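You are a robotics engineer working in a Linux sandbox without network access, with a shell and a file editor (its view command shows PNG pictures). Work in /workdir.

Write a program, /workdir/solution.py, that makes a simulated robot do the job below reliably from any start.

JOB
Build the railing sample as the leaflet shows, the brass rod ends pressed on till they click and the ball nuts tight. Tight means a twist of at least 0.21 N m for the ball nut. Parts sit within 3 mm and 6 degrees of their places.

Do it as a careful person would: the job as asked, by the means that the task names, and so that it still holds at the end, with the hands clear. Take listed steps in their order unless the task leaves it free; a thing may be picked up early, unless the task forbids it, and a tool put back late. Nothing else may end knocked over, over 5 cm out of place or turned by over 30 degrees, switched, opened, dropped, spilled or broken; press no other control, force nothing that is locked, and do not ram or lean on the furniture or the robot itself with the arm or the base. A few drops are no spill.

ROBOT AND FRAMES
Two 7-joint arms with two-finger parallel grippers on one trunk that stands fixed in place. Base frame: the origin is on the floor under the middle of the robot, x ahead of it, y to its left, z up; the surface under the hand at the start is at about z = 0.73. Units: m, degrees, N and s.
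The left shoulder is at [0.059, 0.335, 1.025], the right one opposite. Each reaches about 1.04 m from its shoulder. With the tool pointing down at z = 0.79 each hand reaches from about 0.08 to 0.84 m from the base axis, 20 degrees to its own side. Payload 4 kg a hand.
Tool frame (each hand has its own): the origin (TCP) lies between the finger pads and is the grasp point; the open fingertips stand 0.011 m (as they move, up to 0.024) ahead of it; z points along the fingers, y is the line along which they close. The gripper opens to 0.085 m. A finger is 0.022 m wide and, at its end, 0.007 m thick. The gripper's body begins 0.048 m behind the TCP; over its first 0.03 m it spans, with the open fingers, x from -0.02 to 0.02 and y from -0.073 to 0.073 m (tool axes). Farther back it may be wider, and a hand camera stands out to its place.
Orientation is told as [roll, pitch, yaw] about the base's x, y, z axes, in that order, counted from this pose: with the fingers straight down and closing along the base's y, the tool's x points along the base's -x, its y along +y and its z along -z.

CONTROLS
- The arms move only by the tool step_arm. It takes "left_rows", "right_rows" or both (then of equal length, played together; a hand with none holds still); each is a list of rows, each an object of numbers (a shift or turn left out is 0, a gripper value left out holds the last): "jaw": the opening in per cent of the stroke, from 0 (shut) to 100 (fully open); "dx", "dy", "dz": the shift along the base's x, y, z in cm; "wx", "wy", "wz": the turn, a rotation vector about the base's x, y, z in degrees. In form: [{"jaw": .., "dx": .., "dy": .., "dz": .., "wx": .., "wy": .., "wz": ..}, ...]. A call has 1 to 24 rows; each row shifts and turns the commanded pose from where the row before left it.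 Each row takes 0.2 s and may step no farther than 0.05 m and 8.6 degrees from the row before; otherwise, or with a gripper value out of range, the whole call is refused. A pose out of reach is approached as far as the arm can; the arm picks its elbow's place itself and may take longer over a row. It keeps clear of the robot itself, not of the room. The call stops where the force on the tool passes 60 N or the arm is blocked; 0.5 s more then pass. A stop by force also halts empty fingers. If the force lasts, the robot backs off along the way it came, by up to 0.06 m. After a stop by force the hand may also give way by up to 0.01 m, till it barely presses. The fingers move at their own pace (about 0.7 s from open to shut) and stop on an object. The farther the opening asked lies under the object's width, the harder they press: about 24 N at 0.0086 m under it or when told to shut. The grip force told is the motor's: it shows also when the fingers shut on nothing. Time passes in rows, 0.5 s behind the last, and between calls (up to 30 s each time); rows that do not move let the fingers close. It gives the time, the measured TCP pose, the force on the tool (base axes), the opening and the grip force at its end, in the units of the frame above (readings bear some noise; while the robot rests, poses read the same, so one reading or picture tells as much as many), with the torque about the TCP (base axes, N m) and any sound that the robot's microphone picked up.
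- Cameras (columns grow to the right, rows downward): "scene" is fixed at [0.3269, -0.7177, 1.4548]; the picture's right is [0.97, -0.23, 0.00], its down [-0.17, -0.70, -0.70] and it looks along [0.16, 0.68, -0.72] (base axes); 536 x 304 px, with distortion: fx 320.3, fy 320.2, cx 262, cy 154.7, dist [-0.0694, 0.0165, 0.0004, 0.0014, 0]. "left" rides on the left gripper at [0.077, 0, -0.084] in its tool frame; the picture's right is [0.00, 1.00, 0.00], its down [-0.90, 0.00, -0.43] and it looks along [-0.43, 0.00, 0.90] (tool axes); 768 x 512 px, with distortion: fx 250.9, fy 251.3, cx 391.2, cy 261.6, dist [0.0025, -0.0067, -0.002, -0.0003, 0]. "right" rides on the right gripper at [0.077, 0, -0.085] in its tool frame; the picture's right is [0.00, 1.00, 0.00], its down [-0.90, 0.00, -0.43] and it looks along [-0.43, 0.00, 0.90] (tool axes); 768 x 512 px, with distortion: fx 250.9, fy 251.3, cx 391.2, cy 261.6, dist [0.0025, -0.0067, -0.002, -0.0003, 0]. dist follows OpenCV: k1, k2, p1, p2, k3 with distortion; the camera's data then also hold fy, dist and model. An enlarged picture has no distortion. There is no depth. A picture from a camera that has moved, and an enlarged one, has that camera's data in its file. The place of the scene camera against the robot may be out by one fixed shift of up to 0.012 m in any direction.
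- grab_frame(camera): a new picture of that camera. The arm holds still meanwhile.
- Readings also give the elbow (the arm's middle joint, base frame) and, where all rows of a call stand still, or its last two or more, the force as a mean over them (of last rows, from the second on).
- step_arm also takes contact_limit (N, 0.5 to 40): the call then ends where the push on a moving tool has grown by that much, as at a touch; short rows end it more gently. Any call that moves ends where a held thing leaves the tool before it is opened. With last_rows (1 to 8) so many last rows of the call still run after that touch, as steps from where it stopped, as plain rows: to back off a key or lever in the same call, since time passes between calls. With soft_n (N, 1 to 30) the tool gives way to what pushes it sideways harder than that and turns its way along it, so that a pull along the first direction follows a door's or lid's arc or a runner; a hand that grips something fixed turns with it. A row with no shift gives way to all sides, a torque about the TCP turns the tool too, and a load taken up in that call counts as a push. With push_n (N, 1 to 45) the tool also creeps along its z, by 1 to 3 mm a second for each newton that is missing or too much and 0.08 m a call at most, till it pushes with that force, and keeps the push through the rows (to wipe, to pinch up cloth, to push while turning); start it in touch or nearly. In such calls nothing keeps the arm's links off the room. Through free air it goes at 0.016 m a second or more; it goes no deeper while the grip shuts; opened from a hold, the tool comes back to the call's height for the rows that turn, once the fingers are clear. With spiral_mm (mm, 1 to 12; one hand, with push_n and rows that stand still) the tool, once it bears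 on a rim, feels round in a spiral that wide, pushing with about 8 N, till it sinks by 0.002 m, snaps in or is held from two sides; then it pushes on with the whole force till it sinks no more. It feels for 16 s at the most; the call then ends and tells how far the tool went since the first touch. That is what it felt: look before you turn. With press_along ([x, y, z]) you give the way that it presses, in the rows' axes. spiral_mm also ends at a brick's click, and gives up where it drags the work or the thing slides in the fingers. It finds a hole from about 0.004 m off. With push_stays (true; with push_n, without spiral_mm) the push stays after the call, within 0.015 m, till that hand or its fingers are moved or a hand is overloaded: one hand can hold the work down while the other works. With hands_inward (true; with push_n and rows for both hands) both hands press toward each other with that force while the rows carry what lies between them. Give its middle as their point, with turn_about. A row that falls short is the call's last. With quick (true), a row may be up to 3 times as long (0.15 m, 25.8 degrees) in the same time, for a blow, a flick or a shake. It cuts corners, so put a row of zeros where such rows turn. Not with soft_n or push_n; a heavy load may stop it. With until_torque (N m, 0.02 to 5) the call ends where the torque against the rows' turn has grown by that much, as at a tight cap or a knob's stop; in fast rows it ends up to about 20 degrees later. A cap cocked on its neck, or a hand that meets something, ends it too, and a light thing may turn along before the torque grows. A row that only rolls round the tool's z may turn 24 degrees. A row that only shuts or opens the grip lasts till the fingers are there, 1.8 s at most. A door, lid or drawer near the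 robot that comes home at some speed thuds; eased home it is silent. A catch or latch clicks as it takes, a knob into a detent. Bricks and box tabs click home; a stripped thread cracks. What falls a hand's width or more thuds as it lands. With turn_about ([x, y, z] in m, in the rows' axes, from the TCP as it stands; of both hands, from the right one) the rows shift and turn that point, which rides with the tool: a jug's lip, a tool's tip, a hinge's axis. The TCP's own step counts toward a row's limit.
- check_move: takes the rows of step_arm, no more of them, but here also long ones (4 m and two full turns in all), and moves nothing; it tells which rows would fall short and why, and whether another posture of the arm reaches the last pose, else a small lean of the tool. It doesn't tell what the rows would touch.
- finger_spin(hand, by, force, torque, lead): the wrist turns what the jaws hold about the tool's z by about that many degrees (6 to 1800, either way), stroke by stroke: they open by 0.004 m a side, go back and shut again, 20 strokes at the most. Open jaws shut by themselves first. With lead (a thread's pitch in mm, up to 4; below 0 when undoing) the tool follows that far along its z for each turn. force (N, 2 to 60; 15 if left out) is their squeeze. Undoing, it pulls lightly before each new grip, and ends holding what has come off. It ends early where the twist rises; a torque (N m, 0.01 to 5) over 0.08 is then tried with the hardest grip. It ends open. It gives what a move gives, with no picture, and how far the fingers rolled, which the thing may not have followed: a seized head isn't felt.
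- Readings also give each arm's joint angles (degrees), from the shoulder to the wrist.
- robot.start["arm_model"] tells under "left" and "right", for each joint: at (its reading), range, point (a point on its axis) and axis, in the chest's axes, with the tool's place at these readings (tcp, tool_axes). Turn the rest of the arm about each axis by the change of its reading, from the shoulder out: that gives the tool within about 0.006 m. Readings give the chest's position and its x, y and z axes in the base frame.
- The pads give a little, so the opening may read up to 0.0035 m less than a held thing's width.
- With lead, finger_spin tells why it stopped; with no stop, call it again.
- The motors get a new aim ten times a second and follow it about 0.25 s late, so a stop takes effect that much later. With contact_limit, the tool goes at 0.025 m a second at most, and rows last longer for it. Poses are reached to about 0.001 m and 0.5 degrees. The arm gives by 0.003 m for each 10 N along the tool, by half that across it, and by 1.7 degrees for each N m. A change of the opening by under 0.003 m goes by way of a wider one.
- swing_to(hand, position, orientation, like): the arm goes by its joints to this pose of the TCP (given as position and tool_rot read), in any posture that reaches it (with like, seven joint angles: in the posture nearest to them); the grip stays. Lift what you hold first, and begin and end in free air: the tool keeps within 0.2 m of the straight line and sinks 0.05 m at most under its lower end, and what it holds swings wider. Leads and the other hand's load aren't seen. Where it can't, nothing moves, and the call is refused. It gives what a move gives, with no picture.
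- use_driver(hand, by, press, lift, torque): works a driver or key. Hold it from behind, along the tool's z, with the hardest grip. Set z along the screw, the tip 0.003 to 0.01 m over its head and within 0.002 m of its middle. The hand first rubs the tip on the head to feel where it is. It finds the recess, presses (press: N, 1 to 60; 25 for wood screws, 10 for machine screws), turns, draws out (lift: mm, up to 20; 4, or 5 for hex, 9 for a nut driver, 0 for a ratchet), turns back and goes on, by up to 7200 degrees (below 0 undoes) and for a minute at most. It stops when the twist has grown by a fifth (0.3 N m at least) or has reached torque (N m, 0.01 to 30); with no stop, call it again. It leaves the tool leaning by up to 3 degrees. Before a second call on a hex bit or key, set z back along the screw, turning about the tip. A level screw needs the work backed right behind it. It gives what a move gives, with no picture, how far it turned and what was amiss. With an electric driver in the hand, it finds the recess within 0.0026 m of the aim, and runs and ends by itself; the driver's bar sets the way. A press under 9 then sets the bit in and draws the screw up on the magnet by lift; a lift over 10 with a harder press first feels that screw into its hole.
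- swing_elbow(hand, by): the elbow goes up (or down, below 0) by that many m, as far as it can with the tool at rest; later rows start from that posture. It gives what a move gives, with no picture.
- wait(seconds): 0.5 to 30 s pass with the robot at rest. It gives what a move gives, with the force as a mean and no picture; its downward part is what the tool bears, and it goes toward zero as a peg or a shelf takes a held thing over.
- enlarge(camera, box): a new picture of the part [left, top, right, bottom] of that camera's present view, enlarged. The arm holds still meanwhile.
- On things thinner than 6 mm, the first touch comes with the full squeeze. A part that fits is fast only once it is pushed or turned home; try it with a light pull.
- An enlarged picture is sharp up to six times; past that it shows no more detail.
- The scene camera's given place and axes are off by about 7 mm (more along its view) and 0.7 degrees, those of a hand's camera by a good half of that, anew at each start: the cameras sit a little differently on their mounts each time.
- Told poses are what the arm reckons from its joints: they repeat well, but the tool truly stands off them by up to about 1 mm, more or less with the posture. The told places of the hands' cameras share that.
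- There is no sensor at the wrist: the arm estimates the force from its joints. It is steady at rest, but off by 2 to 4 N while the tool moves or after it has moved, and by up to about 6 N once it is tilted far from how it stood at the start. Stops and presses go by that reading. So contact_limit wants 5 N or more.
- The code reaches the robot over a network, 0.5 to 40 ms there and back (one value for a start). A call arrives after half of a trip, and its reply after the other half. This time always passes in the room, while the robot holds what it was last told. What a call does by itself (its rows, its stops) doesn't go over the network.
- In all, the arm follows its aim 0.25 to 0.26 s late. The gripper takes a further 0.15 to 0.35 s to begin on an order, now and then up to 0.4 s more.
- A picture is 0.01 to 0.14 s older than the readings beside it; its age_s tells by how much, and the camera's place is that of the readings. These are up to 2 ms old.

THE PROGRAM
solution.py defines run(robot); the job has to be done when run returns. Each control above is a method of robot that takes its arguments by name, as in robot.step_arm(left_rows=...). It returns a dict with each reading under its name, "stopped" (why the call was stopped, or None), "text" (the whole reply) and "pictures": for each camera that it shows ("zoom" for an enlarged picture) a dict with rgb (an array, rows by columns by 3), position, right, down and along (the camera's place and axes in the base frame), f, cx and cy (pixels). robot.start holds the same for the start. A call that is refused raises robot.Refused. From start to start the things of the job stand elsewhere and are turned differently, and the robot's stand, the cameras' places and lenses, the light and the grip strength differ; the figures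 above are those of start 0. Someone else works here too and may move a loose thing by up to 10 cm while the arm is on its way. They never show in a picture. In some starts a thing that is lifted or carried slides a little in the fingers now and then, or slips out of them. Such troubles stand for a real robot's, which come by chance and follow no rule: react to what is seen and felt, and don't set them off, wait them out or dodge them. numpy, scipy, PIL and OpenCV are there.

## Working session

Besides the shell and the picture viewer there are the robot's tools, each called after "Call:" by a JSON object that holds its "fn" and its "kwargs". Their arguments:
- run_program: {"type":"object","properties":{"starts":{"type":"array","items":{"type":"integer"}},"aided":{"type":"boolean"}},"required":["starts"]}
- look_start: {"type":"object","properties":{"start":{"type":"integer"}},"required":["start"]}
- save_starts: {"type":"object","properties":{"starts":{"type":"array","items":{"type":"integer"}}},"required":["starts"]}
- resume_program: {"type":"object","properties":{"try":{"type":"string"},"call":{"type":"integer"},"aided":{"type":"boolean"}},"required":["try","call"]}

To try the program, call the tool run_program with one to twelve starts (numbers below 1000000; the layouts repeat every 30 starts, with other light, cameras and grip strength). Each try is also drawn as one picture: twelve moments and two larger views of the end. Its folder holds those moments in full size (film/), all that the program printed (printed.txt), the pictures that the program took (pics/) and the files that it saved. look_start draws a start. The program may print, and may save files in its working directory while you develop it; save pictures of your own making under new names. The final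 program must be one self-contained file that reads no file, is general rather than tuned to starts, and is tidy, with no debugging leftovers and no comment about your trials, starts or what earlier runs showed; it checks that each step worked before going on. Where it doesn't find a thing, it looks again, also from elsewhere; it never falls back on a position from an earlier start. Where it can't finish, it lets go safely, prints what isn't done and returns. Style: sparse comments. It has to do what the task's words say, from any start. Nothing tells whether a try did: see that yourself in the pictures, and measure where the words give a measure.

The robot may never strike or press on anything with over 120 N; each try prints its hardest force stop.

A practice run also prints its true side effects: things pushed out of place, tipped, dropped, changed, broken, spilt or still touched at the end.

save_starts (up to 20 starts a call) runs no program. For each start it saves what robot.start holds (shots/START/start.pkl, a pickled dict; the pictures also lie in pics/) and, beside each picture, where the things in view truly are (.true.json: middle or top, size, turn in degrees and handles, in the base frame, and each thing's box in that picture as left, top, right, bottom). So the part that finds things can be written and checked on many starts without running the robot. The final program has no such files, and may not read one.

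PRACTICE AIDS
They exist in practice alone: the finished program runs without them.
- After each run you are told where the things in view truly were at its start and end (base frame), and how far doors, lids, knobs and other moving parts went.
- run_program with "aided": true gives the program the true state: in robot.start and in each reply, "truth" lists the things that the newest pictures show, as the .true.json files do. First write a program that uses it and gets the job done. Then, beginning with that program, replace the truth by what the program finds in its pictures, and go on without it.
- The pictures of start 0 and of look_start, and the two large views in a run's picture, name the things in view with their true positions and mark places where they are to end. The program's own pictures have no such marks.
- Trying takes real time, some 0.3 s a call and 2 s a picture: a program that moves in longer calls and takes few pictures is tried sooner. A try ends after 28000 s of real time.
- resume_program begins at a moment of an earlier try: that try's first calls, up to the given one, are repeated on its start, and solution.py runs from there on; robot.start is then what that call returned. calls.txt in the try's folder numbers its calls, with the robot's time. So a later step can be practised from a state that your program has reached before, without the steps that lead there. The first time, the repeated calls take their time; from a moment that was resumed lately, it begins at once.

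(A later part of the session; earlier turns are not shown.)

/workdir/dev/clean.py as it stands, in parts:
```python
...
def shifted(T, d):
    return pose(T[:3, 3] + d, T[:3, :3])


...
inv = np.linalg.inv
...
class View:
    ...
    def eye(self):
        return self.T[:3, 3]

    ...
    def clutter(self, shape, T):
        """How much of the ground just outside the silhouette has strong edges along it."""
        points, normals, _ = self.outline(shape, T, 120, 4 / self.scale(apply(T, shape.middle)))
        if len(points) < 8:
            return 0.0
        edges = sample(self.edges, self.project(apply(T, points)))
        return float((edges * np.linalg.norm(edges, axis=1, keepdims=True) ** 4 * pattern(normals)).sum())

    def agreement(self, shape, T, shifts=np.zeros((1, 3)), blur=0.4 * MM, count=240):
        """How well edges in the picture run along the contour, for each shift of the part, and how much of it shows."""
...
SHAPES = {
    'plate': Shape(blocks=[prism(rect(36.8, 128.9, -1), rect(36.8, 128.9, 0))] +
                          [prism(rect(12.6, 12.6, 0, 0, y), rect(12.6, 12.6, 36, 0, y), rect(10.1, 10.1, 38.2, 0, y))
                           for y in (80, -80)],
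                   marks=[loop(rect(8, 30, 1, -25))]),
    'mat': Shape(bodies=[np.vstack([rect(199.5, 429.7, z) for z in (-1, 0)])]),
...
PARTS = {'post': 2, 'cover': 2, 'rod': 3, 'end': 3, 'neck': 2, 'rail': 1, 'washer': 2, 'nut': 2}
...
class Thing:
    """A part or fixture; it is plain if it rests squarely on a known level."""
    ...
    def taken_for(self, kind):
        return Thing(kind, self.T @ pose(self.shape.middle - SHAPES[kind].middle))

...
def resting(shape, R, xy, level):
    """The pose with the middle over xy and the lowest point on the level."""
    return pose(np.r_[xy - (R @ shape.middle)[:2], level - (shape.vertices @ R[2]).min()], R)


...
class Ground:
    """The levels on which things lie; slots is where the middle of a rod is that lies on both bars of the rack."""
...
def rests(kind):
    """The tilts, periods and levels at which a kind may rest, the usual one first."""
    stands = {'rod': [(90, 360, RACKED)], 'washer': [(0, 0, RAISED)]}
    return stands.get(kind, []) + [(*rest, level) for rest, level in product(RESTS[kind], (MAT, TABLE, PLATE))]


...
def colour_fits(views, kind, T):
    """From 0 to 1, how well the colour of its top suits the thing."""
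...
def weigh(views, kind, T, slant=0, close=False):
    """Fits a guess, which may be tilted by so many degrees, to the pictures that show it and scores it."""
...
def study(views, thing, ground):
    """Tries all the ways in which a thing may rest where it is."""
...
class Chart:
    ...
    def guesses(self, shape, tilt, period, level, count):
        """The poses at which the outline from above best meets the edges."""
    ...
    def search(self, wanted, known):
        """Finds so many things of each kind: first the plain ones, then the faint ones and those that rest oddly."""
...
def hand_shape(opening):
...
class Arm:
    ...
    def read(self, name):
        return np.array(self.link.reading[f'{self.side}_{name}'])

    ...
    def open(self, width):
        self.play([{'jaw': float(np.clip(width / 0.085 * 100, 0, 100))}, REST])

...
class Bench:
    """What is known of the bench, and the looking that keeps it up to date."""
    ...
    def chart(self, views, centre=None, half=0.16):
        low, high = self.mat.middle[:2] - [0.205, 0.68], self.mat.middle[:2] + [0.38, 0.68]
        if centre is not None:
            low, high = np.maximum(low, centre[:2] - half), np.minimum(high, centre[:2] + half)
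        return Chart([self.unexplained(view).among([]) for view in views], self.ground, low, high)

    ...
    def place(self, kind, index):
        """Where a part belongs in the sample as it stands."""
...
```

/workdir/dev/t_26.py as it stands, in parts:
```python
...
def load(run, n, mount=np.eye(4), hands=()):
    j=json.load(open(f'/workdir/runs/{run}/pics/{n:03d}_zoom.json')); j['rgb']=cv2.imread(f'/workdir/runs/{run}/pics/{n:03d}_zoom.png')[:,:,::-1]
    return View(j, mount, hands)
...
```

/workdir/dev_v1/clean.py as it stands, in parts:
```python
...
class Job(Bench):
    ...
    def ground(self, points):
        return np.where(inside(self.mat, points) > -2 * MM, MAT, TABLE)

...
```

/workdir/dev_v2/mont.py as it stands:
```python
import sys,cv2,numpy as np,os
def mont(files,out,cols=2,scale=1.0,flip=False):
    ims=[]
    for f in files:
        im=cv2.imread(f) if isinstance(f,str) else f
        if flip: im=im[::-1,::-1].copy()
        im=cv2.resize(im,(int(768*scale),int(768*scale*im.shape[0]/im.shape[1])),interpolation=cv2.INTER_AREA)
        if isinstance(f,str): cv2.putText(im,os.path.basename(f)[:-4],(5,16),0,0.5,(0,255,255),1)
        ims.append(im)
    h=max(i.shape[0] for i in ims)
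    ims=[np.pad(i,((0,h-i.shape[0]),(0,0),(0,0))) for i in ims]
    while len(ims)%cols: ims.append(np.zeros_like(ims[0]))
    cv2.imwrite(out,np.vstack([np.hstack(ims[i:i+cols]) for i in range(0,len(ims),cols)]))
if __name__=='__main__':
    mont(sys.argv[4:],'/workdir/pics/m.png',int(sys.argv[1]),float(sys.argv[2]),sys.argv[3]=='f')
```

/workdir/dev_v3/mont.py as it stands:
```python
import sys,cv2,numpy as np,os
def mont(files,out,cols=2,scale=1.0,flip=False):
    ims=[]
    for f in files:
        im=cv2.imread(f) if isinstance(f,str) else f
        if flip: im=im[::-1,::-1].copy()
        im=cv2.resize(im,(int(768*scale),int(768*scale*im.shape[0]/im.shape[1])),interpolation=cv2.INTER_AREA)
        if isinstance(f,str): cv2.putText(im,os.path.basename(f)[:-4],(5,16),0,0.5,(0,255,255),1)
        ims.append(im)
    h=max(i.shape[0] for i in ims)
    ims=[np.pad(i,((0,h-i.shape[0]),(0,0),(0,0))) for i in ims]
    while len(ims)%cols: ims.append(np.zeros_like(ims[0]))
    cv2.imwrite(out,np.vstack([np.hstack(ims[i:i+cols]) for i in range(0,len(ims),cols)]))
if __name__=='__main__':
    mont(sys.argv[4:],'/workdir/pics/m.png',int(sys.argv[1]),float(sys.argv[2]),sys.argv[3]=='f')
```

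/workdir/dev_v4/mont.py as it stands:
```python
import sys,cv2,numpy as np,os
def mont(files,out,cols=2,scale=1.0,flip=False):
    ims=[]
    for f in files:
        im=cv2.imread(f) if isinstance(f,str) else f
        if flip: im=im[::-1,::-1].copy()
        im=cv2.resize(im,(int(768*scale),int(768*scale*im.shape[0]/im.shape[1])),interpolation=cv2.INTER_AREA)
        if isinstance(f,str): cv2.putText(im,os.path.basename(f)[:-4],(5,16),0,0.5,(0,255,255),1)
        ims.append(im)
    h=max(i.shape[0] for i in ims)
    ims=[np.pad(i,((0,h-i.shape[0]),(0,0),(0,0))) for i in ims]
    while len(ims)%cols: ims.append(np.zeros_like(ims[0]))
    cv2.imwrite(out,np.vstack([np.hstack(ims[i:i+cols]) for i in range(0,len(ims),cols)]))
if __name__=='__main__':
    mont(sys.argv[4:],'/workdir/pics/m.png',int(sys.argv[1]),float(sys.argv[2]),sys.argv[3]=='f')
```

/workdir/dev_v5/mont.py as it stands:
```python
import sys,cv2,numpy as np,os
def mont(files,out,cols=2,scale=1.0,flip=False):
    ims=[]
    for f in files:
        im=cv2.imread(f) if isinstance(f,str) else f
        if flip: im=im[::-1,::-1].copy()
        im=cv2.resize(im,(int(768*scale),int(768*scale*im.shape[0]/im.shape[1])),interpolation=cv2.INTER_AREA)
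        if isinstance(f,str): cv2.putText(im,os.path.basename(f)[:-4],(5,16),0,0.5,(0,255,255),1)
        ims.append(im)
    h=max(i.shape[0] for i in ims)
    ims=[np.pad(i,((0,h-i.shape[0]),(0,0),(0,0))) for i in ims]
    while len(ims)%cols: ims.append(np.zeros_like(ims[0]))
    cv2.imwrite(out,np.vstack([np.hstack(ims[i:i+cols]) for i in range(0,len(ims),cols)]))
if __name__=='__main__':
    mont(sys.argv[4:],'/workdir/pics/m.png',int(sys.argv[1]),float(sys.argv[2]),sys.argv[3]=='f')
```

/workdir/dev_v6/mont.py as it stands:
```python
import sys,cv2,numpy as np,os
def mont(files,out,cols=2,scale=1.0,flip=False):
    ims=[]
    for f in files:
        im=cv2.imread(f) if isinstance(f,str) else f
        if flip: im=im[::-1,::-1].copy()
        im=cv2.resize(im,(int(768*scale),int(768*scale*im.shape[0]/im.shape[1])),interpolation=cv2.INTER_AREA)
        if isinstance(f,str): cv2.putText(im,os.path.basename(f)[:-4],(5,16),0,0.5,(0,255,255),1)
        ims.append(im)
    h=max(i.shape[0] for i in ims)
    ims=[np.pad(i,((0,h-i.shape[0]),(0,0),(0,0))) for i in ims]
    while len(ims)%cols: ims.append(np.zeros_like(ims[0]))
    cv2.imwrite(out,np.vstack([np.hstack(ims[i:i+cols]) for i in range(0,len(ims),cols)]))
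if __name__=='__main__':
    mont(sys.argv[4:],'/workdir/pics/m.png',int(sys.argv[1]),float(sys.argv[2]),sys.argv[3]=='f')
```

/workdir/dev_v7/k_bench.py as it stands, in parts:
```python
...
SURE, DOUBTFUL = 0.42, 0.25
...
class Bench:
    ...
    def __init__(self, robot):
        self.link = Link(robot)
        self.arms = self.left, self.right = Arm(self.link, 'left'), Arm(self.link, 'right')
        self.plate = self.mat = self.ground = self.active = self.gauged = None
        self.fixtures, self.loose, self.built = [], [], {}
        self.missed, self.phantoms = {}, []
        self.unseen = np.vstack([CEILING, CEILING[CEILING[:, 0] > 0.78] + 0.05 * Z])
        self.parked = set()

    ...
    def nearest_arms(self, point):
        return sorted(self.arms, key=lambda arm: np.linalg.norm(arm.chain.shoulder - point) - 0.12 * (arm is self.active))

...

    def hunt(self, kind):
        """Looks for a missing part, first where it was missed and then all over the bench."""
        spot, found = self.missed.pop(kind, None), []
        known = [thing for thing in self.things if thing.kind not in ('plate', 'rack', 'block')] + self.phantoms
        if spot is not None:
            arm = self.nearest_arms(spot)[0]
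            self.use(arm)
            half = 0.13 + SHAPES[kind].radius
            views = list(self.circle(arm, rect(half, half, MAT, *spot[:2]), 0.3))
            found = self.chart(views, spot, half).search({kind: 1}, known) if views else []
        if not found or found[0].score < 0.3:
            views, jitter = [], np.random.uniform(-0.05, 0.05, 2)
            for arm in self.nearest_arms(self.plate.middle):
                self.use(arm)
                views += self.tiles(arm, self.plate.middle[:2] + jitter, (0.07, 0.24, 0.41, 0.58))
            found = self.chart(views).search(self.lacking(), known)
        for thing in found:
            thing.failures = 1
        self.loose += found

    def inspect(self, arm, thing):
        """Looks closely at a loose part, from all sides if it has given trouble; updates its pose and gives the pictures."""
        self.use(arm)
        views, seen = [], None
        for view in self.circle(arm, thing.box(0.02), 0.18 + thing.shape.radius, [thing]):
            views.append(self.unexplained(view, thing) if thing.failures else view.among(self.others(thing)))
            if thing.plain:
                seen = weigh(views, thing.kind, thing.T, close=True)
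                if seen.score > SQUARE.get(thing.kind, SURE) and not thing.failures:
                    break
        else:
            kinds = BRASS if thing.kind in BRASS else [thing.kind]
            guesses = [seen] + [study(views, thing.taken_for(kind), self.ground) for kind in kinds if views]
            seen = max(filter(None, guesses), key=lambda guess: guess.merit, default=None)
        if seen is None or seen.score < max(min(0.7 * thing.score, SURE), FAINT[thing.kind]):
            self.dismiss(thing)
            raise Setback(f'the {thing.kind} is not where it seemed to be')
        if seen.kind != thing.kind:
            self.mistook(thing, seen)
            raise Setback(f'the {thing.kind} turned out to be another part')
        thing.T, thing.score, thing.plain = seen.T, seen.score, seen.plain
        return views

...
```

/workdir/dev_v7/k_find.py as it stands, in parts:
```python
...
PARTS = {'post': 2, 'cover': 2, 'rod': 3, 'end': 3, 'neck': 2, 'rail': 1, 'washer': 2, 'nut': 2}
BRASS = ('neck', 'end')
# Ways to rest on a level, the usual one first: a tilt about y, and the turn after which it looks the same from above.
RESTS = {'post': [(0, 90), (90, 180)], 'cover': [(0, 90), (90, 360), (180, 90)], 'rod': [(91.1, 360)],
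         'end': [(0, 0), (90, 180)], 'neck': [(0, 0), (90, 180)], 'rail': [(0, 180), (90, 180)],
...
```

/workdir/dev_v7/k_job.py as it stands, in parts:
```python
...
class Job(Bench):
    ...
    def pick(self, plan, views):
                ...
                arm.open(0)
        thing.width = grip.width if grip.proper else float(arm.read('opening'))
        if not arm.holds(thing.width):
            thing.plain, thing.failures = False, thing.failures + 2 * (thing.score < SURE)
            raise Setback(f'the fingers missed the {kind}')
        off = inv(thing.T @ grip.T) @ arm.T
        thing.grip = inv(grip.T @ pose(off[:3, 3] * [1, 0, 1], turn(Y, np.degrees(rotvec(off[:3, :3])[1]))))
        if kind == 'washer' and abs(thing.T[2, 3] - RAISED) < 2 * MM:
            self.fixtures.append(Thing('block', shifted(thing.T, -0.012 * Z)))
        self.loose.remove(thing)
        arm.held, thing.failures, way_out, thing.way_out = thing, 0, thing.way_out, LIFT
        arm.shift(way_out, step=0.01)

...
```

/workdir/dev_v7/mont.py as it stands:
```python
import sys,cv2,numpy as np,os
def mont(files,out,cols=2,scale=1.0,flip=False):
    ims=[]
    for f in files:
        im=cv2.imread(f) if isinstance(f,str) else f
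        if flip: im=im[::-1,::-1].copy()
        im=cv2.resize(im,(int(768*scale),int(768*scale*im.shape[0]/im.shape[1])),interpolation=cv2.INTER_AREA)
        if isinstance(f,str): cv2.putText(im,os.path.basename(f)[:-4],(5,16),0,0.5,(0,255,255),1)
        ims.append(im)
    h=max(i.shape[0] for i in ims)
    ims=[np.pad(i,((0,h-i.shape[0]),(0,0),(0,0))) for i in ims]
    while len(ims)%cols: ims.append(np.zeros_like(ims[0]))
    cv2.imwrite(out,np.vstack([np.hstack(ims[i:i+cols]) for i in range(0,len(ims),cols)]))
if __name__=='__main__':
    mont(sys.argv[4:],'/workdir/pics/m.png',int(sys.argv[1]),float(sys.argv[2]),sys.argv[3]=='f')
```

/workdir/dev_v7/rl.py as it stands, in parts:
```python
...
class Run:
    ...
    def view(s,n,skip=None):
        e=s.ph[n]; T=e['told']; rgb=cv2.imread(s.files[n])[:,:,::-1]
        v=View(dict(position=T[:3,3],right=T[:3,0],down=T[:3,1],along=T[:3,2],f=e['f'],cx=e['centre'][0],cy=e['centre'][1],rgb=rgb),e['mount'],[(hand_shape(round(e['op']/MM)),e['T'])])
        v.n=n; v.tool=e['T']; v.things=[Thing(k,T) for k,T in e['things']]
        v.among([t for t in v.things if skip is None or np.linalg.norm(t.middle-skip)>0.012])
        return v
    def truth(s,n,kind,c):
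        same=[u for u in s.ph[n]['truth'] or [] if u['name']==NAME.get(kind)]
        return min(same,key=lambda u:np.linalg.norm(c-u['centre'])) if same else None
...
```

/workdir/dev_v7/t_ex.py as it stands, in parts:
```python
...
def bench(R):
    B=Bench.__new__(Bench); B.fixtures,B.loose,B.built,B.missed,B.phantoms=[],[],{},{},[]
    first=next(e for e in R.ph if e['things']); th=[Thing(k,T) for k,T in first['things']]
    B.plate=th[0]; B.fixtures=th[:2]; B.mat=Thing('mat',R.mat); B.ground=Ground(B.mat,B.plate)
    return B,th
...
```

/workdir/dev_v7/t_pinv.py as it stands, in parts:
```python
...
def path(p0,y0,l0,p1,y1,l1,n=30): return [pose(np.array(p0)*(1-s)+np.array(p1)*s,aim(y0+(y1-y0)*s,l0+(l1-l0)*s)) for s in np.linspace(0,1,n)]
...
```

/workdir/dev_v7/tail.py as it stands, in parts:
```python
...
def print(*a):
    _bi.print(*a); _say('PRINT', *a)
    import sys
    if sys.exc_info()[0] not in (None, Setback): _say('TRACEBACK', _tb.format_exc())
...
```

View /workdir/pics/m.png

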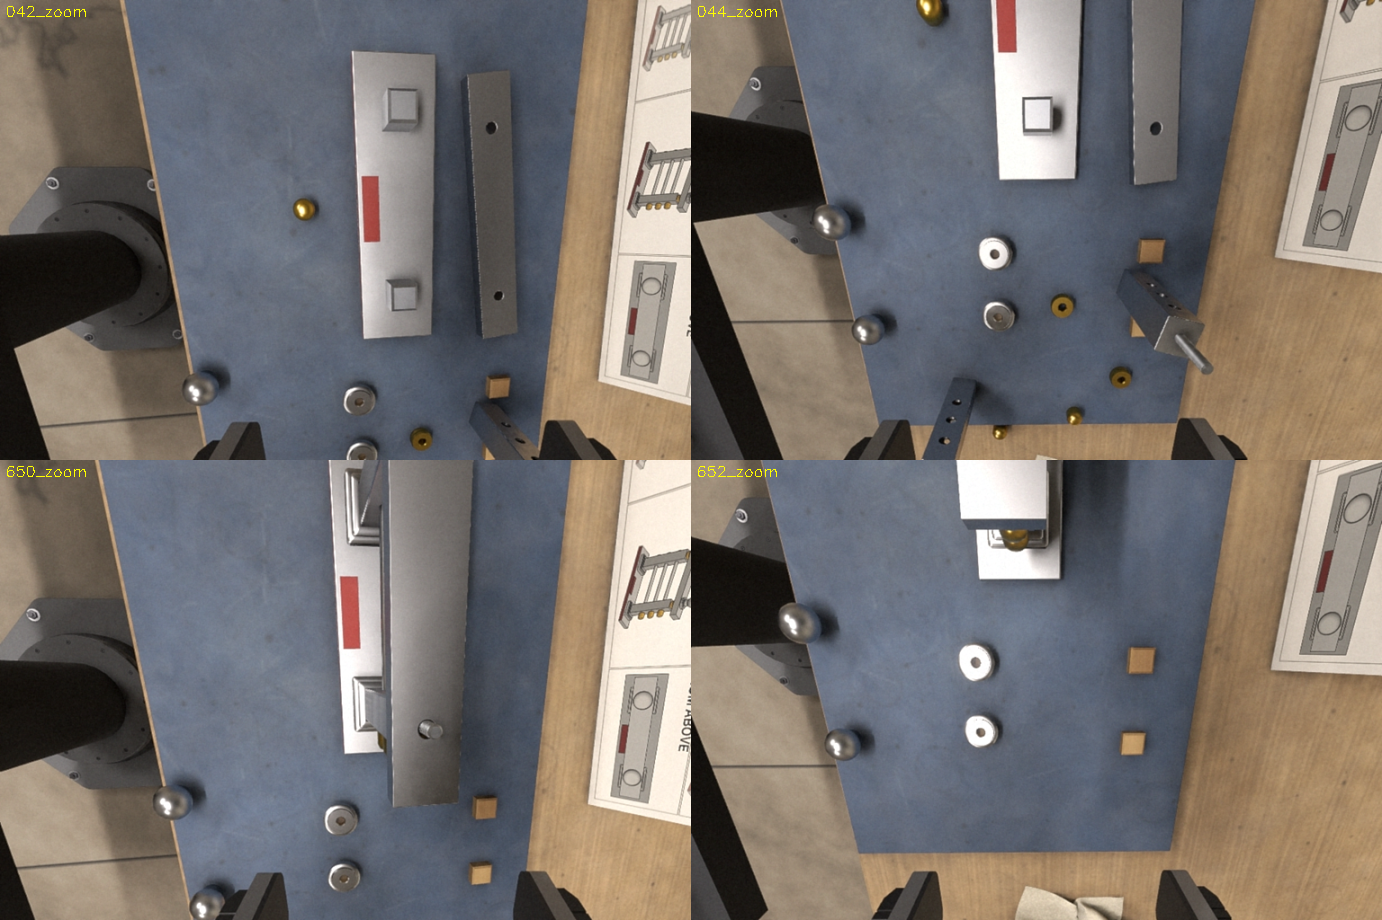

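```bash
cd /workdir; cat > dev/t_26b.py <<'EOF'
exec(open('/workdir/dev/t_26.py').read())
run='035_start26'; S=pickle.load(open('/workdir/dev/s26.pkl','rb'))
start=pickle.load(open('/workdir/shots/26/start.pkl','rb'))
class R: pass
r=R(); r.start=start
b=Bench(r)
b.plate=Thing('plate',S['plate']); b.mat=Thing('mat',S['mat']); b.ground,b.fixtures=Ground(b.mat,b.plate),[b.plate,Thing('leaflet',S['leaflet'])]
def V(n,side):
    v=load(run,n,S['mounts'][side]); v.tool=v.told@inv(S['cam'][side]); v.hands=v.blockers=[(hand_shape(87),v.tool)]; return v
if __name__=='__main__':
    tiles=[V(n,'left') for n in (17,19,22,24)]+[V(n,'right') for n in (42,44,47,49)]
    ch=b.chart(tiles)
    for kind,xy in (('washer',(0.533,-0.09)),('washer',(0.533,-0.16)),('nut',(0.533,-0.16)),('nut',(0.533,-0.09)),('nut',(0.376,-0.056)),('nut',(0.389,-0.17))):
        tilt,period,level=rests(kind)[0]
        T=resting(SHAPES[kind],np.eye(3),np.array(xy),level)
        t=weigh(ch.views,kind,T)
        print(kind,xy,round(t.score,2),t.middle,'support',[round(float(v.agreement(t.shape,t.T)[0][0]),2) for v in ch.views],'clutter',[round(v.clutter(t.shape,t.T),2) for v in ch.views],colour_fits(ch.views,kind,t.T))
    for kind in ('washer','nut'):
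        tilt,period,level=rests(kind)[0]
        for T in ch.guesses(SHAPES[kind],np.eye(3),period,level,12): print(kind,T[:3,3],round(weigh(ch.views,kind,T).score,2))
    print(b.mat.T, b.mat.shape.low, b.mat.shape.high)
EOF
time python dev/t_26b.py
python dev/mont.py 6 0.3 n $(for n in 466 468 471 480 483 485 488 490 492 496 498 501 503 505 507 509 513 515 517 519 522 524 526 530; do echo runs/035_start26/pics/${n}_zoom.png; done)
```

```text
washer (0.533, -0.09) 0.56 [ 0.533 -0.091  0.754] support [0.81, 0.0, 0.0, 0.0, 0.55, 0.73, 0.69, 0.0] clutter [0.22, 0.0, 0.0, 0.0, 0.17, 0.19, 0.17, 0.0] 1
washer (0.533, -0.16) 0.45 [ 0.534 -0.16   0.754] support [0.0, 0.0, 0.0, 0.0, 0.55, 0.52, 0.68, 0.0] clutter [0.0, 0.0, 0.0, 0.0, 0.27, 0.14, 0.16, 0.0] 1
nut (0.533, -0.16) 0.47 [ 0.535 -0.16   0.763] support [0.0, 0.0, 0.0, 0.0, 0.51, 0.53, 0.72, 0.0] clutter [0.0, 0.0, 0.0, 0.0, 0.24, 0.17, 0.13, 0.0] 1
nut (0.533, -0.09) 0.45 [ 0.535 -0.088  0.763] support [0.83, 0.0, 0.0, 0.0, 0.39, 0.71, 0.39, 0.0] clutter [0.2, 0.0, 0.0, 0.0, 0.22, 0.2, 0.2, 0.0] 1
nut (0.376, -0.056) 0.42 [ 0.376 -0.056  0.763] support [0.44, 0.0, 0.0, 0.0, 0.46, 0.41, 0.42, 0.0] clutter [0.0, 0.0, 0.0, 0.0, -0.02, -0.02, -0.0, 0.0] 1
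nut (0.389, -0.17) 0.54 [ 0.389 -0.171  0.763] support [0.0, 0.0, 0.0, 0.0, 0.0, 0.64, 0.49, 0.0] clutter [0.0, 0.0, 0.0, 0.0, 0.0, -0.0, -0.01, 0.0] 1
washer [ 0.532 -0.091  0.75 ] 0.57
washer [ 0.532 -0.161  0.75 ] 0.45
washer [ 0.604 -0.149  0.75 ] 0.4
washer [ 0.678 -0.243  0.75 ] 0.39
washer [0.496 0.109 0.75 ] 0.28
washer [ 0.384 -0.171  0.75 ] 0.34
washer [ 0.694 -0.085  0.75 ] 0.23
washer [ 0.62  -0.299  0.75 ] 0.27
washer [0.392 0.437 0.75 ] 0.26
washer [ 0.386 -0.055  0.75 ] 0.31
washer [0.746 0.479 0.75 ] 0.23
washer [ 0.402 -0.169  0.75 ] 0.29
nut [ 0.532 -0.089  0.742] 0.45
nut [ 0.534 -0.161  0.742] 0.46
nut [ 0.376 -0.057  0.742] 0.42
nut [ 0.388 -0.171  0.742] 0.54
nut [ 0.39  -0.053  0.742] 0.3
nut [ 0.69  -0.083  0.742] 0.21
nut [ 0.404 -0.169  0.742] 0.37
nut [0.498 0.109 0.742] 0.28
nut [0.744 0.471 0.742] 0.28
nut [0.586 0.031 0.742] 0.14
nut [0.586 0.193 0.742] 0.14
nut [0.394 0.435 0.742] 0.31
[[ 1.    -0.001  0.001  0.563]
 [ 0.001  1.     0.     0.109]
 [-0.001 -0.     1.     0.742]
 [ 0.     0.     0.     1.   ]] [-0.2   -0.43  -0.001] [0.2  0.43 0.  ]
real	0m3.256s
user	0m3.270s
sys	0m0.232s
```

View /workdir/pics/m.png

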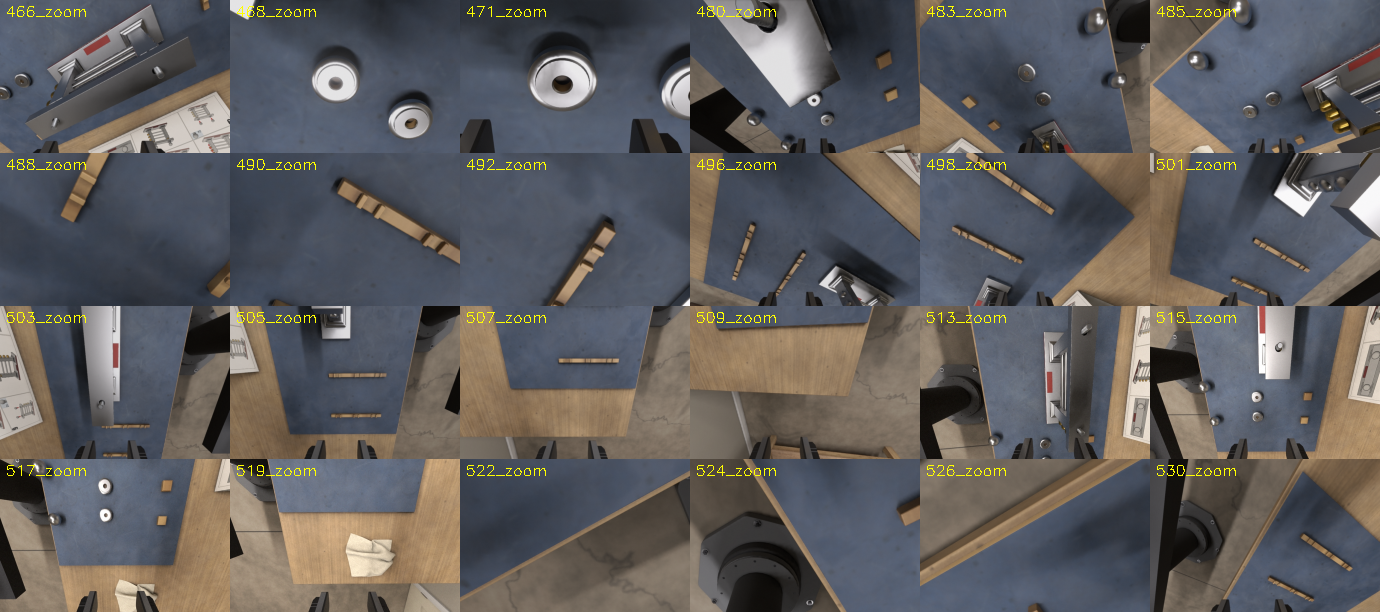

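```bash
cd /workdir; cat dev/t_st.py | head -50; cat dev/tail.py | head -90; ls runs/*/log.pkl | tr '\n' ' ' | cut -c1-3000
```

```text
exec(open('/workdir/dev/t_ex.py').read().split("if __name__")[0])
for name in sys.argv[1:]:
    R=Run(name); B,th0=bench(R); k=0
    for e in R.log:
        if e[0]!='study': continue
        _,ns,kind,T0,plate,T1,sc=e
        th=Thing(kind,T0); u=R.truth(ns[0],kind,th.middle)
        if kind=='end' and name.endswith('60'):
            k+=1
            if k>5: continue
        views=[]
        for n in ns:
            v=R.view(n,th.middle); others=[t for t in v.things if np.linalg.norm(t.middle-th.middle)>0.012]
            views.append(v.ignoring(others+[Thing('plate',shifted(plate,(MAT-PLATE)*Z))]))
        g=Ground(B.mat,Thing('plate',plate)); g.rack=next((t for t in th0 if t.kind=='rack'),None)
        r=study(views,th,g)
        if r is None: print(name,kind,ns[0],'None'); continue
        u=R.truth(ns[0],kind,r.middle); tilt=np.degrees(np.arccos(np.clip(r.T[2,2],-1,1)))
        err=(r.middle-u['centre'])/MM if u else np.zeros(3)
        odd=np.abs(err).max()>2.5 or abs(tilt-u['tilt'])>3 and abs(tilt+u['tilt']-180)>3 or not r.plain and min(abs(u['tilt']-t) for t,_ in RESTS[kind])<2
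        if odd: print(name,kind,ns[0],f'{sc:.2f}>{r.score:.2f}',r.plain,err,round(tilt),u and u['tilt'],flush=True)


# ---- development tail ----
import pickle as _pk, time as _tm, traceback as _tb, builtins as _bi
_LOG, _PH, _ST = [], [], {}
_f = open('log.txt', 'w')
_NAME = {'post': 'square post', 'rail': 'handrail', 'rod': 'cross rod', 'cover': 'square cover', 'washer': 'stepped washer', 'nut': 'ball nut', 'neck': 'brass neck', 'end': 'brass rod end'}
np.set_printoptions(precision=1, suppress=True, linewidth=200)
def _say(*a):
    J = _ST.get('job')
    _bi.print(f"{J.link.reading['t']:6.0f} c{_ST.get('calls', 0)} p{len(_PH)}" if J else '', *a, file=_f, flush=True)
def print(*a):
    _bi.print(*a); _say('PRINT', *a)
    import sys
    if sys.exc_info()[0] not in (None, Setback): _say('TRACEBACK', _tb.format_exc())
def _err(kind, T):
    same = [u for u in _ST.get('truth', []) if u['name'] == _NAME.get(kind)]
    if not same: return ''
    c = apply(T, SHAPES[kind].middle); u = min(same, key=lambda u: np.linalg.norm(c - u['centre']))
    return f"err {(c - u['centre']) / MM} tilt {np.degrees(np.arccos(np.clip(T[2, 2], -1, 1))):.0f}/{u['tilt']}"
def _snap(J): return [(t.kind, t.T.copy()) for t in J.things]
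def _wrap(owner, name, after):
    old = getattr(owner, name) if not isinstance(owner, dict) else owner[name]
    def new(*a, **k):
        pre = after(None, *a, **k) if after.__code__.co_varnames[0] == 'both' else None
        r = old(*a, **k)
        after((pre, r) if after.__code__.co_varnames[0] == 'both' else r, *a, **k)
        return r
    owner.__setitem__(name, new) if isinstance(owner, dict) else setattr(owner, name, new)
def _call(r, link, control, **k):
    _ST['calls'] = _ST.get('calls', 0) + 1
    if r.get('truth'): _ST['truth'] = r['truth']
    for _s in ('left', 'right'):
        if any(row.get('jaw') == 0 for row in k.get(_s + '_rows', [])): _say(f"  shut {_s} {r[_s + '_opening'] / MM:.1f} {r[_s + '_grasp_force']}")
    extra = [l[:170] for l in r['text'].split('\n') if l.startswith(('heard', 'stopped')) and 'changed by as much' not in l or 'first touch' in l]
    if extra: _say('  reply', extra)
_wrap(Link, 'call', _call)
def _photo(v, arm, points):
    v.n = len(_PH); _PH.append(dict(side=arm.side, T=arm.T, op=float(arm.read('opening')), mount=arm.mount, told=v.told, f=v.f, centre=v.centre, truth=_ST.get('truth'), things=_snap(_ST['job']), call=_ST['calls']))
_wrap(Arm, 'photo', _photo)
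def _weigh(r, views, kind, T, slant=0, close=False):
    if close and not _ST.get('study') and hasattr(views[0], 'n'):
        _say('  weigh', kind, [v.n for v in views], f'{r.score:.2f} moved', (r.middle - apply(T, r.shape.middle)) / MM, _err(kind, r.T))
        _LOG.append(('weigh', [v.n for v in views], kind, T, slant, r.T, r.score))
_wrap(globals(), 'weigh', _weigh)
def _study(both, views, thing, mat):
    _ST['study'] = both is None
    if both and both[1]:
        r = both[1]; _say('  study', thing.kind, [v.n for v in views], f'{r.score:.2f}', r.plain, _err(r.kind, r.T)); _LOG.append(('study', [v.n for v in views], thing.kind, thing.T, mat.plate.T, r.T, r.score))
_wrap(globals(), 'study', _study)
def _regrip(r, view, tool, thing):
    d = r @ inv(thing.grip); c = thing.shape.middle
    _say('  regrip', thing.kind, view.n, 'shift', (apply(r, c) - apply(thing.grip, c)) / MM, 'turn', np.degrees(rotvec(d[:3, :3])), f'sup {support([view], thing.shape, tool @ thing.grip):.2f}>{support([view], thing.shape, tool @ r):.2f}', _err(thing.kind, tool @ r))
    _LOG.append(('regrip', [view.n], thing.kind, thing.grip, tool, r))
_wrap(globals(), 'regrip', _regrip)
def _gauge(both, J, arm, *a):
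    if both is None: return J.plate.T.copy()
    old, v = both
    _say('  gauge', arm.side, v.n, 'moved', (J.plate.T - old)[:2, 3] / MM, f'yaw {np.degrees(J.plate.T[1, 0]):.2f} sup {support([v.among(J.others(J.plate))], J.plate.shape, J.plate.T):.2f}',
         *[f"top {(apply(t.T, [0, 0, .15]) - apply(J.place(*k), [0, 0, .15]))[:2] / MM}" for k, t in J.built.items() if k[0] == 'post'])
    _LOG.append(('gauge', [v.n], old, J.plate.T))
_wrap(Bench, 'gauge', _gauge)
_wrap(Bench, 'shown', lambda r, J, view, guesses: _say('  shown', guesses[0].kind, view.n, f'{r.max():.2f} #{r.argmax()} at {np.degrees(np.arctan2(*(view.eye - J.plate.T[:3, 3] - 0.1 * Z)[[0, 2]])):.0f}', _err(guesses[0].kind, guesses[r.argmax()].T)))
_wrap(Job, 'perched', lambda r, J, kind, index, views: _say('  perched', r and (round(r.score, 2), _err(kind, r.T))))
_wrap(Job, 'advance', lambda r, J, arm, T, way, *a, **k: _say('  advance', r, f'gap {(T[:3, 3] - arm.T[:3, 3]) @ way / MM:.1f} off', (arm.T - T)[:3, 3] / MM, 'F', arm.read('wrist_force'), 'stop' * bool(J.link.reading['stopped'])))
_wrap(Job, 'twist', lambda r, J, arm: _say(f'  twist {r:.2f}'))
_wrap(Job, 'squeeze', lambda r, J, way, d: _say(f'  squeeze {d / MM:.0f} gap {(J.left.T - J.right.T)[1, 3] / MM:.1f}', J.left.read('wrist_force')[1], J.right.read('wrist_force')[1]))
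_wrap(Job, 'plan', lambda r, J, arm, thing, course, choices: _say('  plan', arm.side, thing.kind, f'aside {np.degrees(np.arccos(np.clip(course[0][0][2, 2], -1, 1))):.0f}' if course[0] and not course[2] else '', thing.middle / MM, r and (round(r.cost), round(float(np.degrees(np.arccos(np.clip(-r.grip.T[2, 2], -1, 1))))), len(r.options), round((r.grip.width + r.grip.gap) / MM), r.grip.proper)))
_wrap(Bench, 'hunt', lambda r, J, kind: _say('  hunt', kind, [(t.kind, round(t.score, 2), _err(t.kind, t.T)) for t in J.loose if t.kind == kind]))
_wrap(Bench, 'tune', lambda r, J, arm, plate, skew: _say('  tune', arm.side, arm.mount[:3, 3] / MM, r[0] is not None and r[0][:3, 3] / MM, bool(r[1])))
_wrap(Bench, 'explore', lambda r, J: _say('  found', ' '.join(f'{t.kind}{t.score:.2f}' + '~' * (not t.plain) for t in J.loose), 'lacking', J.lacking()))
_wrap(Job, 'push_rod', lambda r, J, index, out=0: _say(f'  push_rod from {out / MM:.0f} to {r / MM:.1f}'))
_wrap(Job, 'thread', lambda r, J, index: _say('  threaded'))
_wrap(Job, 'trace', lambda r, J, kind, index: _say('  traced', (kind, index) in J.built, kind in J.missed))
_wrap(Arm, 'unwind', lambda r, arm, *a: _say('  UNWIND', arm.side))
def _install(both, J, kind, index):
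    if both is None:
        _say('INSTALL', kind, index, f'cpu {_tm.process_time():.0f}')
        if (kind, index) == _UNTIL: raise KeyboardInterrupt
    else: _pk.dump(dict(log=_LOG, photos=_PH, mat=J.mat.T), open('log.pkl', 'wb'))
_wrap(Job, 'install', _install)
_wrap(Job, '__init__', lambda r, J, robot: _ST.update(job=J))
_run = run
def run(robot):
    try: _run(robot)
    except KeyboardInterrupt: pass
    except Exception: _say(_tb.format_exc()); _bi.print(_tb.format_exc()[-600:])
    _say(f'END cpu {_tm.process_time():.0f}'); _pk.dump(dict(log=_LOG, photos=_PH, mat=_ST['job'].mat.T), open('log.pkl', 'wb'))
runs/022_start0/log.pkl runs/022_start1/log.pkl runs/022_start2/log.pkl runs/022_start3/log.pkl runs/022_start4/log.pkl runs/022_start5/log.pkl runs/022_start6/log.pkl runs/022_start7/log.pkl runs/022_start8/log.pkl runs/022_start9/log.pkl runs/023_start0/log.pkl runs/023_start1/log.pkl runs/023_start3/log.pkl runs/023_start9/log.pkl runs/024_start0/log.pkl runs/024_start1/log.pkl runs/024_start3/log.pkl runs/024_start4/log.pkl runs/024_start7/log.pkl runs/024_start9/log.pkl runs/025_start1/log.pkl runs/025_start2/log.pkl runs/025_start4/log.pkl runs/025_start5/log.pkl runs/025_start6/log.pkl runs/025_start7/log.pkl runs/025_start8/log.pkl runs/026_start30/log.pkl runs/026_start32/log.pkl runs/026_start33/log.pkl runs/026_start38/log.pkl runs/026_start39/log.pkl runs/026_start6/log.pkl runs/027_start60/log.pkl runs/027_start62/log.pkl runs/027_start63/log.pkl runs/027_start66/log.pkl runs/027_start68/log.pkl runs/027_start69/log.pkl runs/028_start66/log.pkl runs/029_start10/log.pkl runs/029_start11/log.pkl runs/029_start12/log.pkl runs/029_start13/log.pkl runs/029_start14/log.pkl runs/029_start15/log.pkl runs/029_start16/log.pkl runs/029_start17/log.pkl runs/029_start18/log.pkl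 runs/029_start19/log.pkl runs/034_start40/log.pkl runs/034_start41/log.pkl runs/034_start43/log.pkl runs/034_start44/log.pkl runs/034_start45/log.pkl runs/034_start49/log.pkl runs/034_start79/log.pkl runs/034_start90/log.pkl runs/034_start99/log.pkl 
```

```bash
cd /workdir; cat > dev/t_26c.py <<'EOF'
__name__='x'
exec(open('/workdir/dev/t_26b.py').read())
F={ (k,i):Thing(k,T,s,p) for i,(k,T,s,p) in enumerate(S['found'])}
for (k,i),t in F.items():
    if k=='block': b.fixtures.append(t)
    if k=='full rack': b.fixtures.append(Thing('rack',t.T)); b.ground.slots=Thing('slots',t.T)
    if k=='nut': b.loose.append(t)
for kind,count in PARTS.items():
    for i in range(count):
        if kind not in ('washer','nut'): b.built[kind,i]=Thing(kind,b.place(kind,i))
w=[t for (k,i),t in F.items() if k=='washer'][0]
for mask in (True,False):
    if mask: b.fixtures.append(Thing('block',shifted(w.T,-0.012*Z)))
    else: b.fixtures.pop()
    for ns in ((480,483,485),(513,515,517,519)):
        views=[V(n,'right') for n in ns]
        known=[t for t in b.things if t.kind not in ('plate','rack','block')]
        ch=b.chart(views,w.middle,0.156) if len(ns)==3 else b.chart(views)
        print(mask,ns,[(t.kind,t.middle,round(t.score,2),t.plain) for t in ch.search({'washer':1},known)])
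EOF
time python dev/t_26c.py
```

```text
True (480, 483, 485) []
True (513, 515, 517, 519) [('washer', array([ 0.582, -0.51 ,  0.747]), 0.44, False)]
False (480, 483, 485) [('washer', array([ 0.537, -0.093,  0.746]), np.float64(0.28), False)]
False (513, 515, 517, 519) [('washer', array([ 0.534, -0.091,  0.754]), np.float64(0.5), True)]
real	0m17.572s
user	0m19.248s
sys	0m0.268s
```

```bash
cd /workdir; cat > dev/t_wn.py <<'EOF'
exec(open('/workdir/dev/rl.py').read())
for name in sys.argv[1:]:
    R=Run(name); plate=[e for e in R.log if e[0]=='gauge'][-1][3]
    g=Ground(Thing('mat',R.mat),Thing('plate',plate)); done=set()
    for e in R.log:
        if e[0] not in('weigh','study') or e[2] not in('washer','nut') or len(e[1])<2: continue
        ns,kind,T=e[1],e[2],e[-2]
        if e[0]=='weigh' and kind in done: continue
        done.add(kind)
        th=Thing(kind,T)
        views=[R.view(n,th.middle) for n in ns]
        other={'washer':'nut','nut':'washer'}[kind]
        a=study(views,th,g); 
        wrong=th.taken_for(other)
        b=study(views,wrong,g)
        u=R.truth(ns[0],kind,th.middle)
        print(name,e[0],kind,len(ns),'true' if u is not None and np.linalg.norm(th.middle-u['centre'])<0.01 else '?',f'{a.merit:.2f} vs {b.merit:.2f}' if a and b else (a,b),'WRONG'*(b is not None and (a is None or b.merit>a.merit)),flush=True)
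EOF
(timeout 200 python dev/t_wn.py 034_start40 034_start41 034_start43 034_start44 034_start45 034_start49 034_start79 034_start90 034_start99 > /tmp/a.txt 2>&1 & timeout 200 python dev/t_wn.py 029_start10 029_start11 029_start12 029_start13 029_start14 029_start15 029_start16 029_start17 029_start18 029_start19 > /tmp/b.txt 2>&1; wait); cat /tmp/a.txt /tmp/b.txt
```

```text
034_start40 weigh washer 2 true 0.91 vs 0.70 
034_start40 weigh nut 2 true 0.82 vs 0.68 
034_start40 study nut 3 true 0.78 vs 0.44 
034_start41 weigh washer 2 true 0.87 vs 0.64 
034_start41 study washer 3 true 0.76 vs 0.32 
034_start41 study washer 3 true 0.77 vs 0.33 
034_start41 study washer 3 true 0.76 vs 0.34 
034_start41 study washer 3 true 0.74 vs 0.42 
034_start41 weigh nut 2 true 0.83 vs 0.60 
034_start41 study nut 3 ? 0.17 vs 0.29 WRONG
034_start41 study nut 3 ? 0.20 vs 0.26 WRONG
034_start41 study nut 3 ? 0.19 vs 0.25 WRONG
034_start41 study nut 3 ? 0.20 vs 0.31 WRONG
034_start41 study nut 3 ? 0.17 vs 0.20 WRONG
034_start41 study nut 3 ? 0.13 vs 0.15 WRONG
034_start41 study nut 3 ? 0.13 vs 0.21 WRONG
034_start41 study nut 3 ? 0.13 vs 0.23 WRONG
034_start41 study nut 3 ? 0.13 vs 0.28 WRONG
034_start43 weigh washer 2 true 0.81 vs 0.50 
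034_start43 weigh nut 2 true 0.61 vs 0.48 
034_start43 study nut 3 true 0.74 vs 0.37 
034_start44 weigh washer 2 true 0.76 vs 0.48 
034_start44 study washer 3 ? 0.23 vs 0.27 WRONG
029_start10 weigh washer 2 true 0.84 vs 0.57 
029_start10 weigh nut 2 true 0.70 vs 0.57 
029_start10 study nut 3 ? 0.22 vs 0.27 WRONG
029_start10 study nut 3 true 0.66 vs 0.37 
029_start10 study nut 3 true 0.70 vs 0.36 
029_start10 study nut 3 true 0.64 vs 0.42 
029_start10 study nut 3 true 0.65 vs 0.46 
029_start10 study nut 3 true 0.73 vs 0.47 
029_start11 weigh washer 2 true 0.89 vs 0.65 
029_start11 weigh nut 2 true 0.65 vs 0.56 
029_start12 weigh washer 2 true 0.80 vs 0.64 
029_start12 weigh nut 2 true 0.77 vs 0.61 
029_start13 weigh washer 2 true 0.89 vs 0.47 
029_start13 weigh nut 2 true 0.72 vs 0.47 
029_start13 study nut 3 true 0.84 vs 0.52 
029_start13 study nut 3 true 0.80 vs 0.48 
029_start13 study nut 3 true 0.92 vs 0.54 
029_start13 study nut 3 true 0.81 vs 0.52 
029_start13 study nut 3 true 0.92 vs 0.53 
029_start13 study nut 3 true 0.84 vs 0.51 
029_start13 study nut 3 true 0.85 vs 0.52 
029_start13 study nut 3 true 0.82 vs 0.51 
```

```bash
cd /workdir; python - <<'EOF'
import re
def sub(f,a,b):
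    s=open(f).read(); assert s.count(a)==1,(f,a,s.count(a)); open(f,'w').write(s.replace(a,b))
sub('dev/k_find.py',"BRASS = ('neck', 'end')\n","BRASS = ('neck', 'end')\nLOOKALIKES = {'neck': ['end'], 'end': ['neck'], 'washer': ['nut'], 'nut': ['washer']}\n")
sub('dev/k_bench.py',"self.missed, self.phantoms = {}, []","self.missed, self.phantoms, self.reviewed = {}, [], set()")
sub('dev/k_bench.py','''    def hunt(self, kind):
        """Looks for a missing part, first where it was missed and then all over the bench."""
''','''    def review(self, kind):
        """Looks closely, once each, at the parts for which one of this kind may have been taken."""
        for thing in [thing for thing in self.loose if thing.kind in LOOKALIKES.get(kind, []) and thing not in self.reviewed]:
            self.reviewed.add(thing)
            thing.failures = max(thing.failures, 1)
            self.inspect(self.nearest_arms(thing.middle)[0], thing)

    def hunt(self, kind):
        """Looks for a missing part, first where it was missed and then all over the bench."""
''')
sub('dev/k_bench.py','''            views, jitter = [], np.random.uniform(-0.05, 0.05, 2)
''','''            self.review(kind)
            views, jitter = [], np.random.uniform(-0.05, 0.05, 2)
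''')
sub('dev/k_bench.py','''            kinds = BRASS if thing.kind in BRASS else [thing.kind]
            guesses = [seen] + [study(views, thing.taken_for(kind), self.ground) for kind in kinds if views]
            seen = max(filter(None, guesses), key=lambda guess: guess.merit, default=None)
''','''            kinds = [thing.kind] + [kind for kind in LOOKALIKES.get(thing.kind, []) if (kind, PARTS[kind] - 1) not in self.built]
            guesses = filter(None, [seen] + [study(views, thing.taken_for(kind), self.ground) for kind in kinds if views])
            guesses = [guess for guess in guesses if guess.kind == thing.kind or guess.score > SURE]
            seen = max(guesses, key=lambda guess: guess.merit, default=None)
''')
sub('dev/k_job.py',"self.fixtures.append(Thing('block', shifted(thing.T, -0.012 * Z)))","self.unseen = np.vstack([self.unseen, Thing('block', shifted(thing.T, -0.012 * Z)).cloud])")
EOF
sed -n '418,450p' runs/035_start25/calls.txt; ls runs/035_start25/pics | grep png | tr '\n' ' ' | grep -o '4[2-9][0-9]_zoom.png\|5[0-3][0-9]_zoom.png' | tr '\n' ' '; python - <<'EOF'
import glob,os
fs=sorted(int(os.path.basename(f).split('_')[0]) for f in glob.glob('/workdir/runs/035_start25/pics/*_zoom.png'))
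en=[l.split()[0] for l in open('/workdir/runs/035_start25/calls.txt') if 'enlarge' in l]
print([(c,f) for c,f in zip(en,fs) if 400<int(c)<470])
EOF
```

```text
418 875.1 s step_arm
419 877.2 s step_arm
420 877.3 s enlarge
421 880.9 s step_arm
422 880.9 s enlarge
423 895.3 s step_arm
424 900.7 s step_arm
425 900.8 s enlarge
426 901.8 s step_arm
427 903.9 s step_arm
428 905.2 s step_arm
429 906.4 s step_arm
430 912.4 s step_arm
431 912.4 s enlarge
432 913.5 s step_arm
433 914.3 s step_arm
434 915.8 s wait
435 918.9 s step_arm
436 918.9 s enlarge
437 919.8 s step_arm
438 920.7 s step_arm
439 921.6 s step_arm
440 922.5 s step_arm
441 923.6 s step_arm
442 925.1 s step_arm
443 926.2 s step_arm
444 928.8 s step_arm
445 928.8 s enlarge
446 932.5 s step_arm
447 932.5 s enlarge
448 936.2 s step_arm
449 936.2 s enlarge
450 942.7 s step_arm
425_zoom.png 427_zoom.png 431_zoom.png 433_zoom.png 436_zoom.png 444_zoom.png 452_zoom.png 455_zoom.png 458_zoom.png 460_zoom.png 463_zoom.png 466_zoom.png 468_zoom.png 471_zoom.png 477_zoom.png 483_zoom.png 492_zoom.png 494_zoom.png 496_zoom.png 498_zoom.png 500_zoom.png 502_zoom.png 504_zoom.png 508_zoom.png 516_zoom.png 524_zoom.png 527_zoom.png 529_zoom.png 532_zoom.png [('407', 452), ('410', 455), ('413', 458), ('415', 460), ('417', 463), ('420', 466), ('422', 468), ('425', 471), ('431', 477), ('436', 483), ('445', 492), ('447', 494), ('449', 496), ('451', 498), ('453', 500), ('455', 502), ('457', 504), ('460', 508), ('468', 516)]
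```

```bash
cd /workdir; python dev/mont.py 3 0.6 n $(for n in 466 468 471 477 483 492; do echo runs/035_start25/pics/${n}_zoom.png; done); for n in 471 477 483; do cat runs/035_start25/pics/${n}_zoom.json; echo; done
```

```text
{"position": [0.6367, -0.1567, 0.8895], "right": [-0.0013, 1.0, -0.0011], "down": [0.8338, 0.0017, 0.5521], "along": [0.5521, -0.0002, -0.8338], "f": 1189.0, "cx": 384.6, "cy": 357.7, "age_s": 0.049}
{"position": [0.4778, -0.2719, 0.8045], "right": [-0.6409, 0.7676, 0.0021], "down": [0.2466, 0.2033, 0.9476], "along": [0.727, 0.6078, -0.3196], "f": 1352.6, "cx": 379.5, "cy": 83.6, "age_s": 0.026}
{"position": [0.4592, -0.2469, 0.799], "right": [-0.4494, 0.8933, 0.0013], "down": [0.3022, 0.1507, 0.9412], "along": [0.8406, 0.4234, -0.3378], "f": 1352.6, "cx": 384.7, "cy": 83.6, "age_s": 0.026}
```

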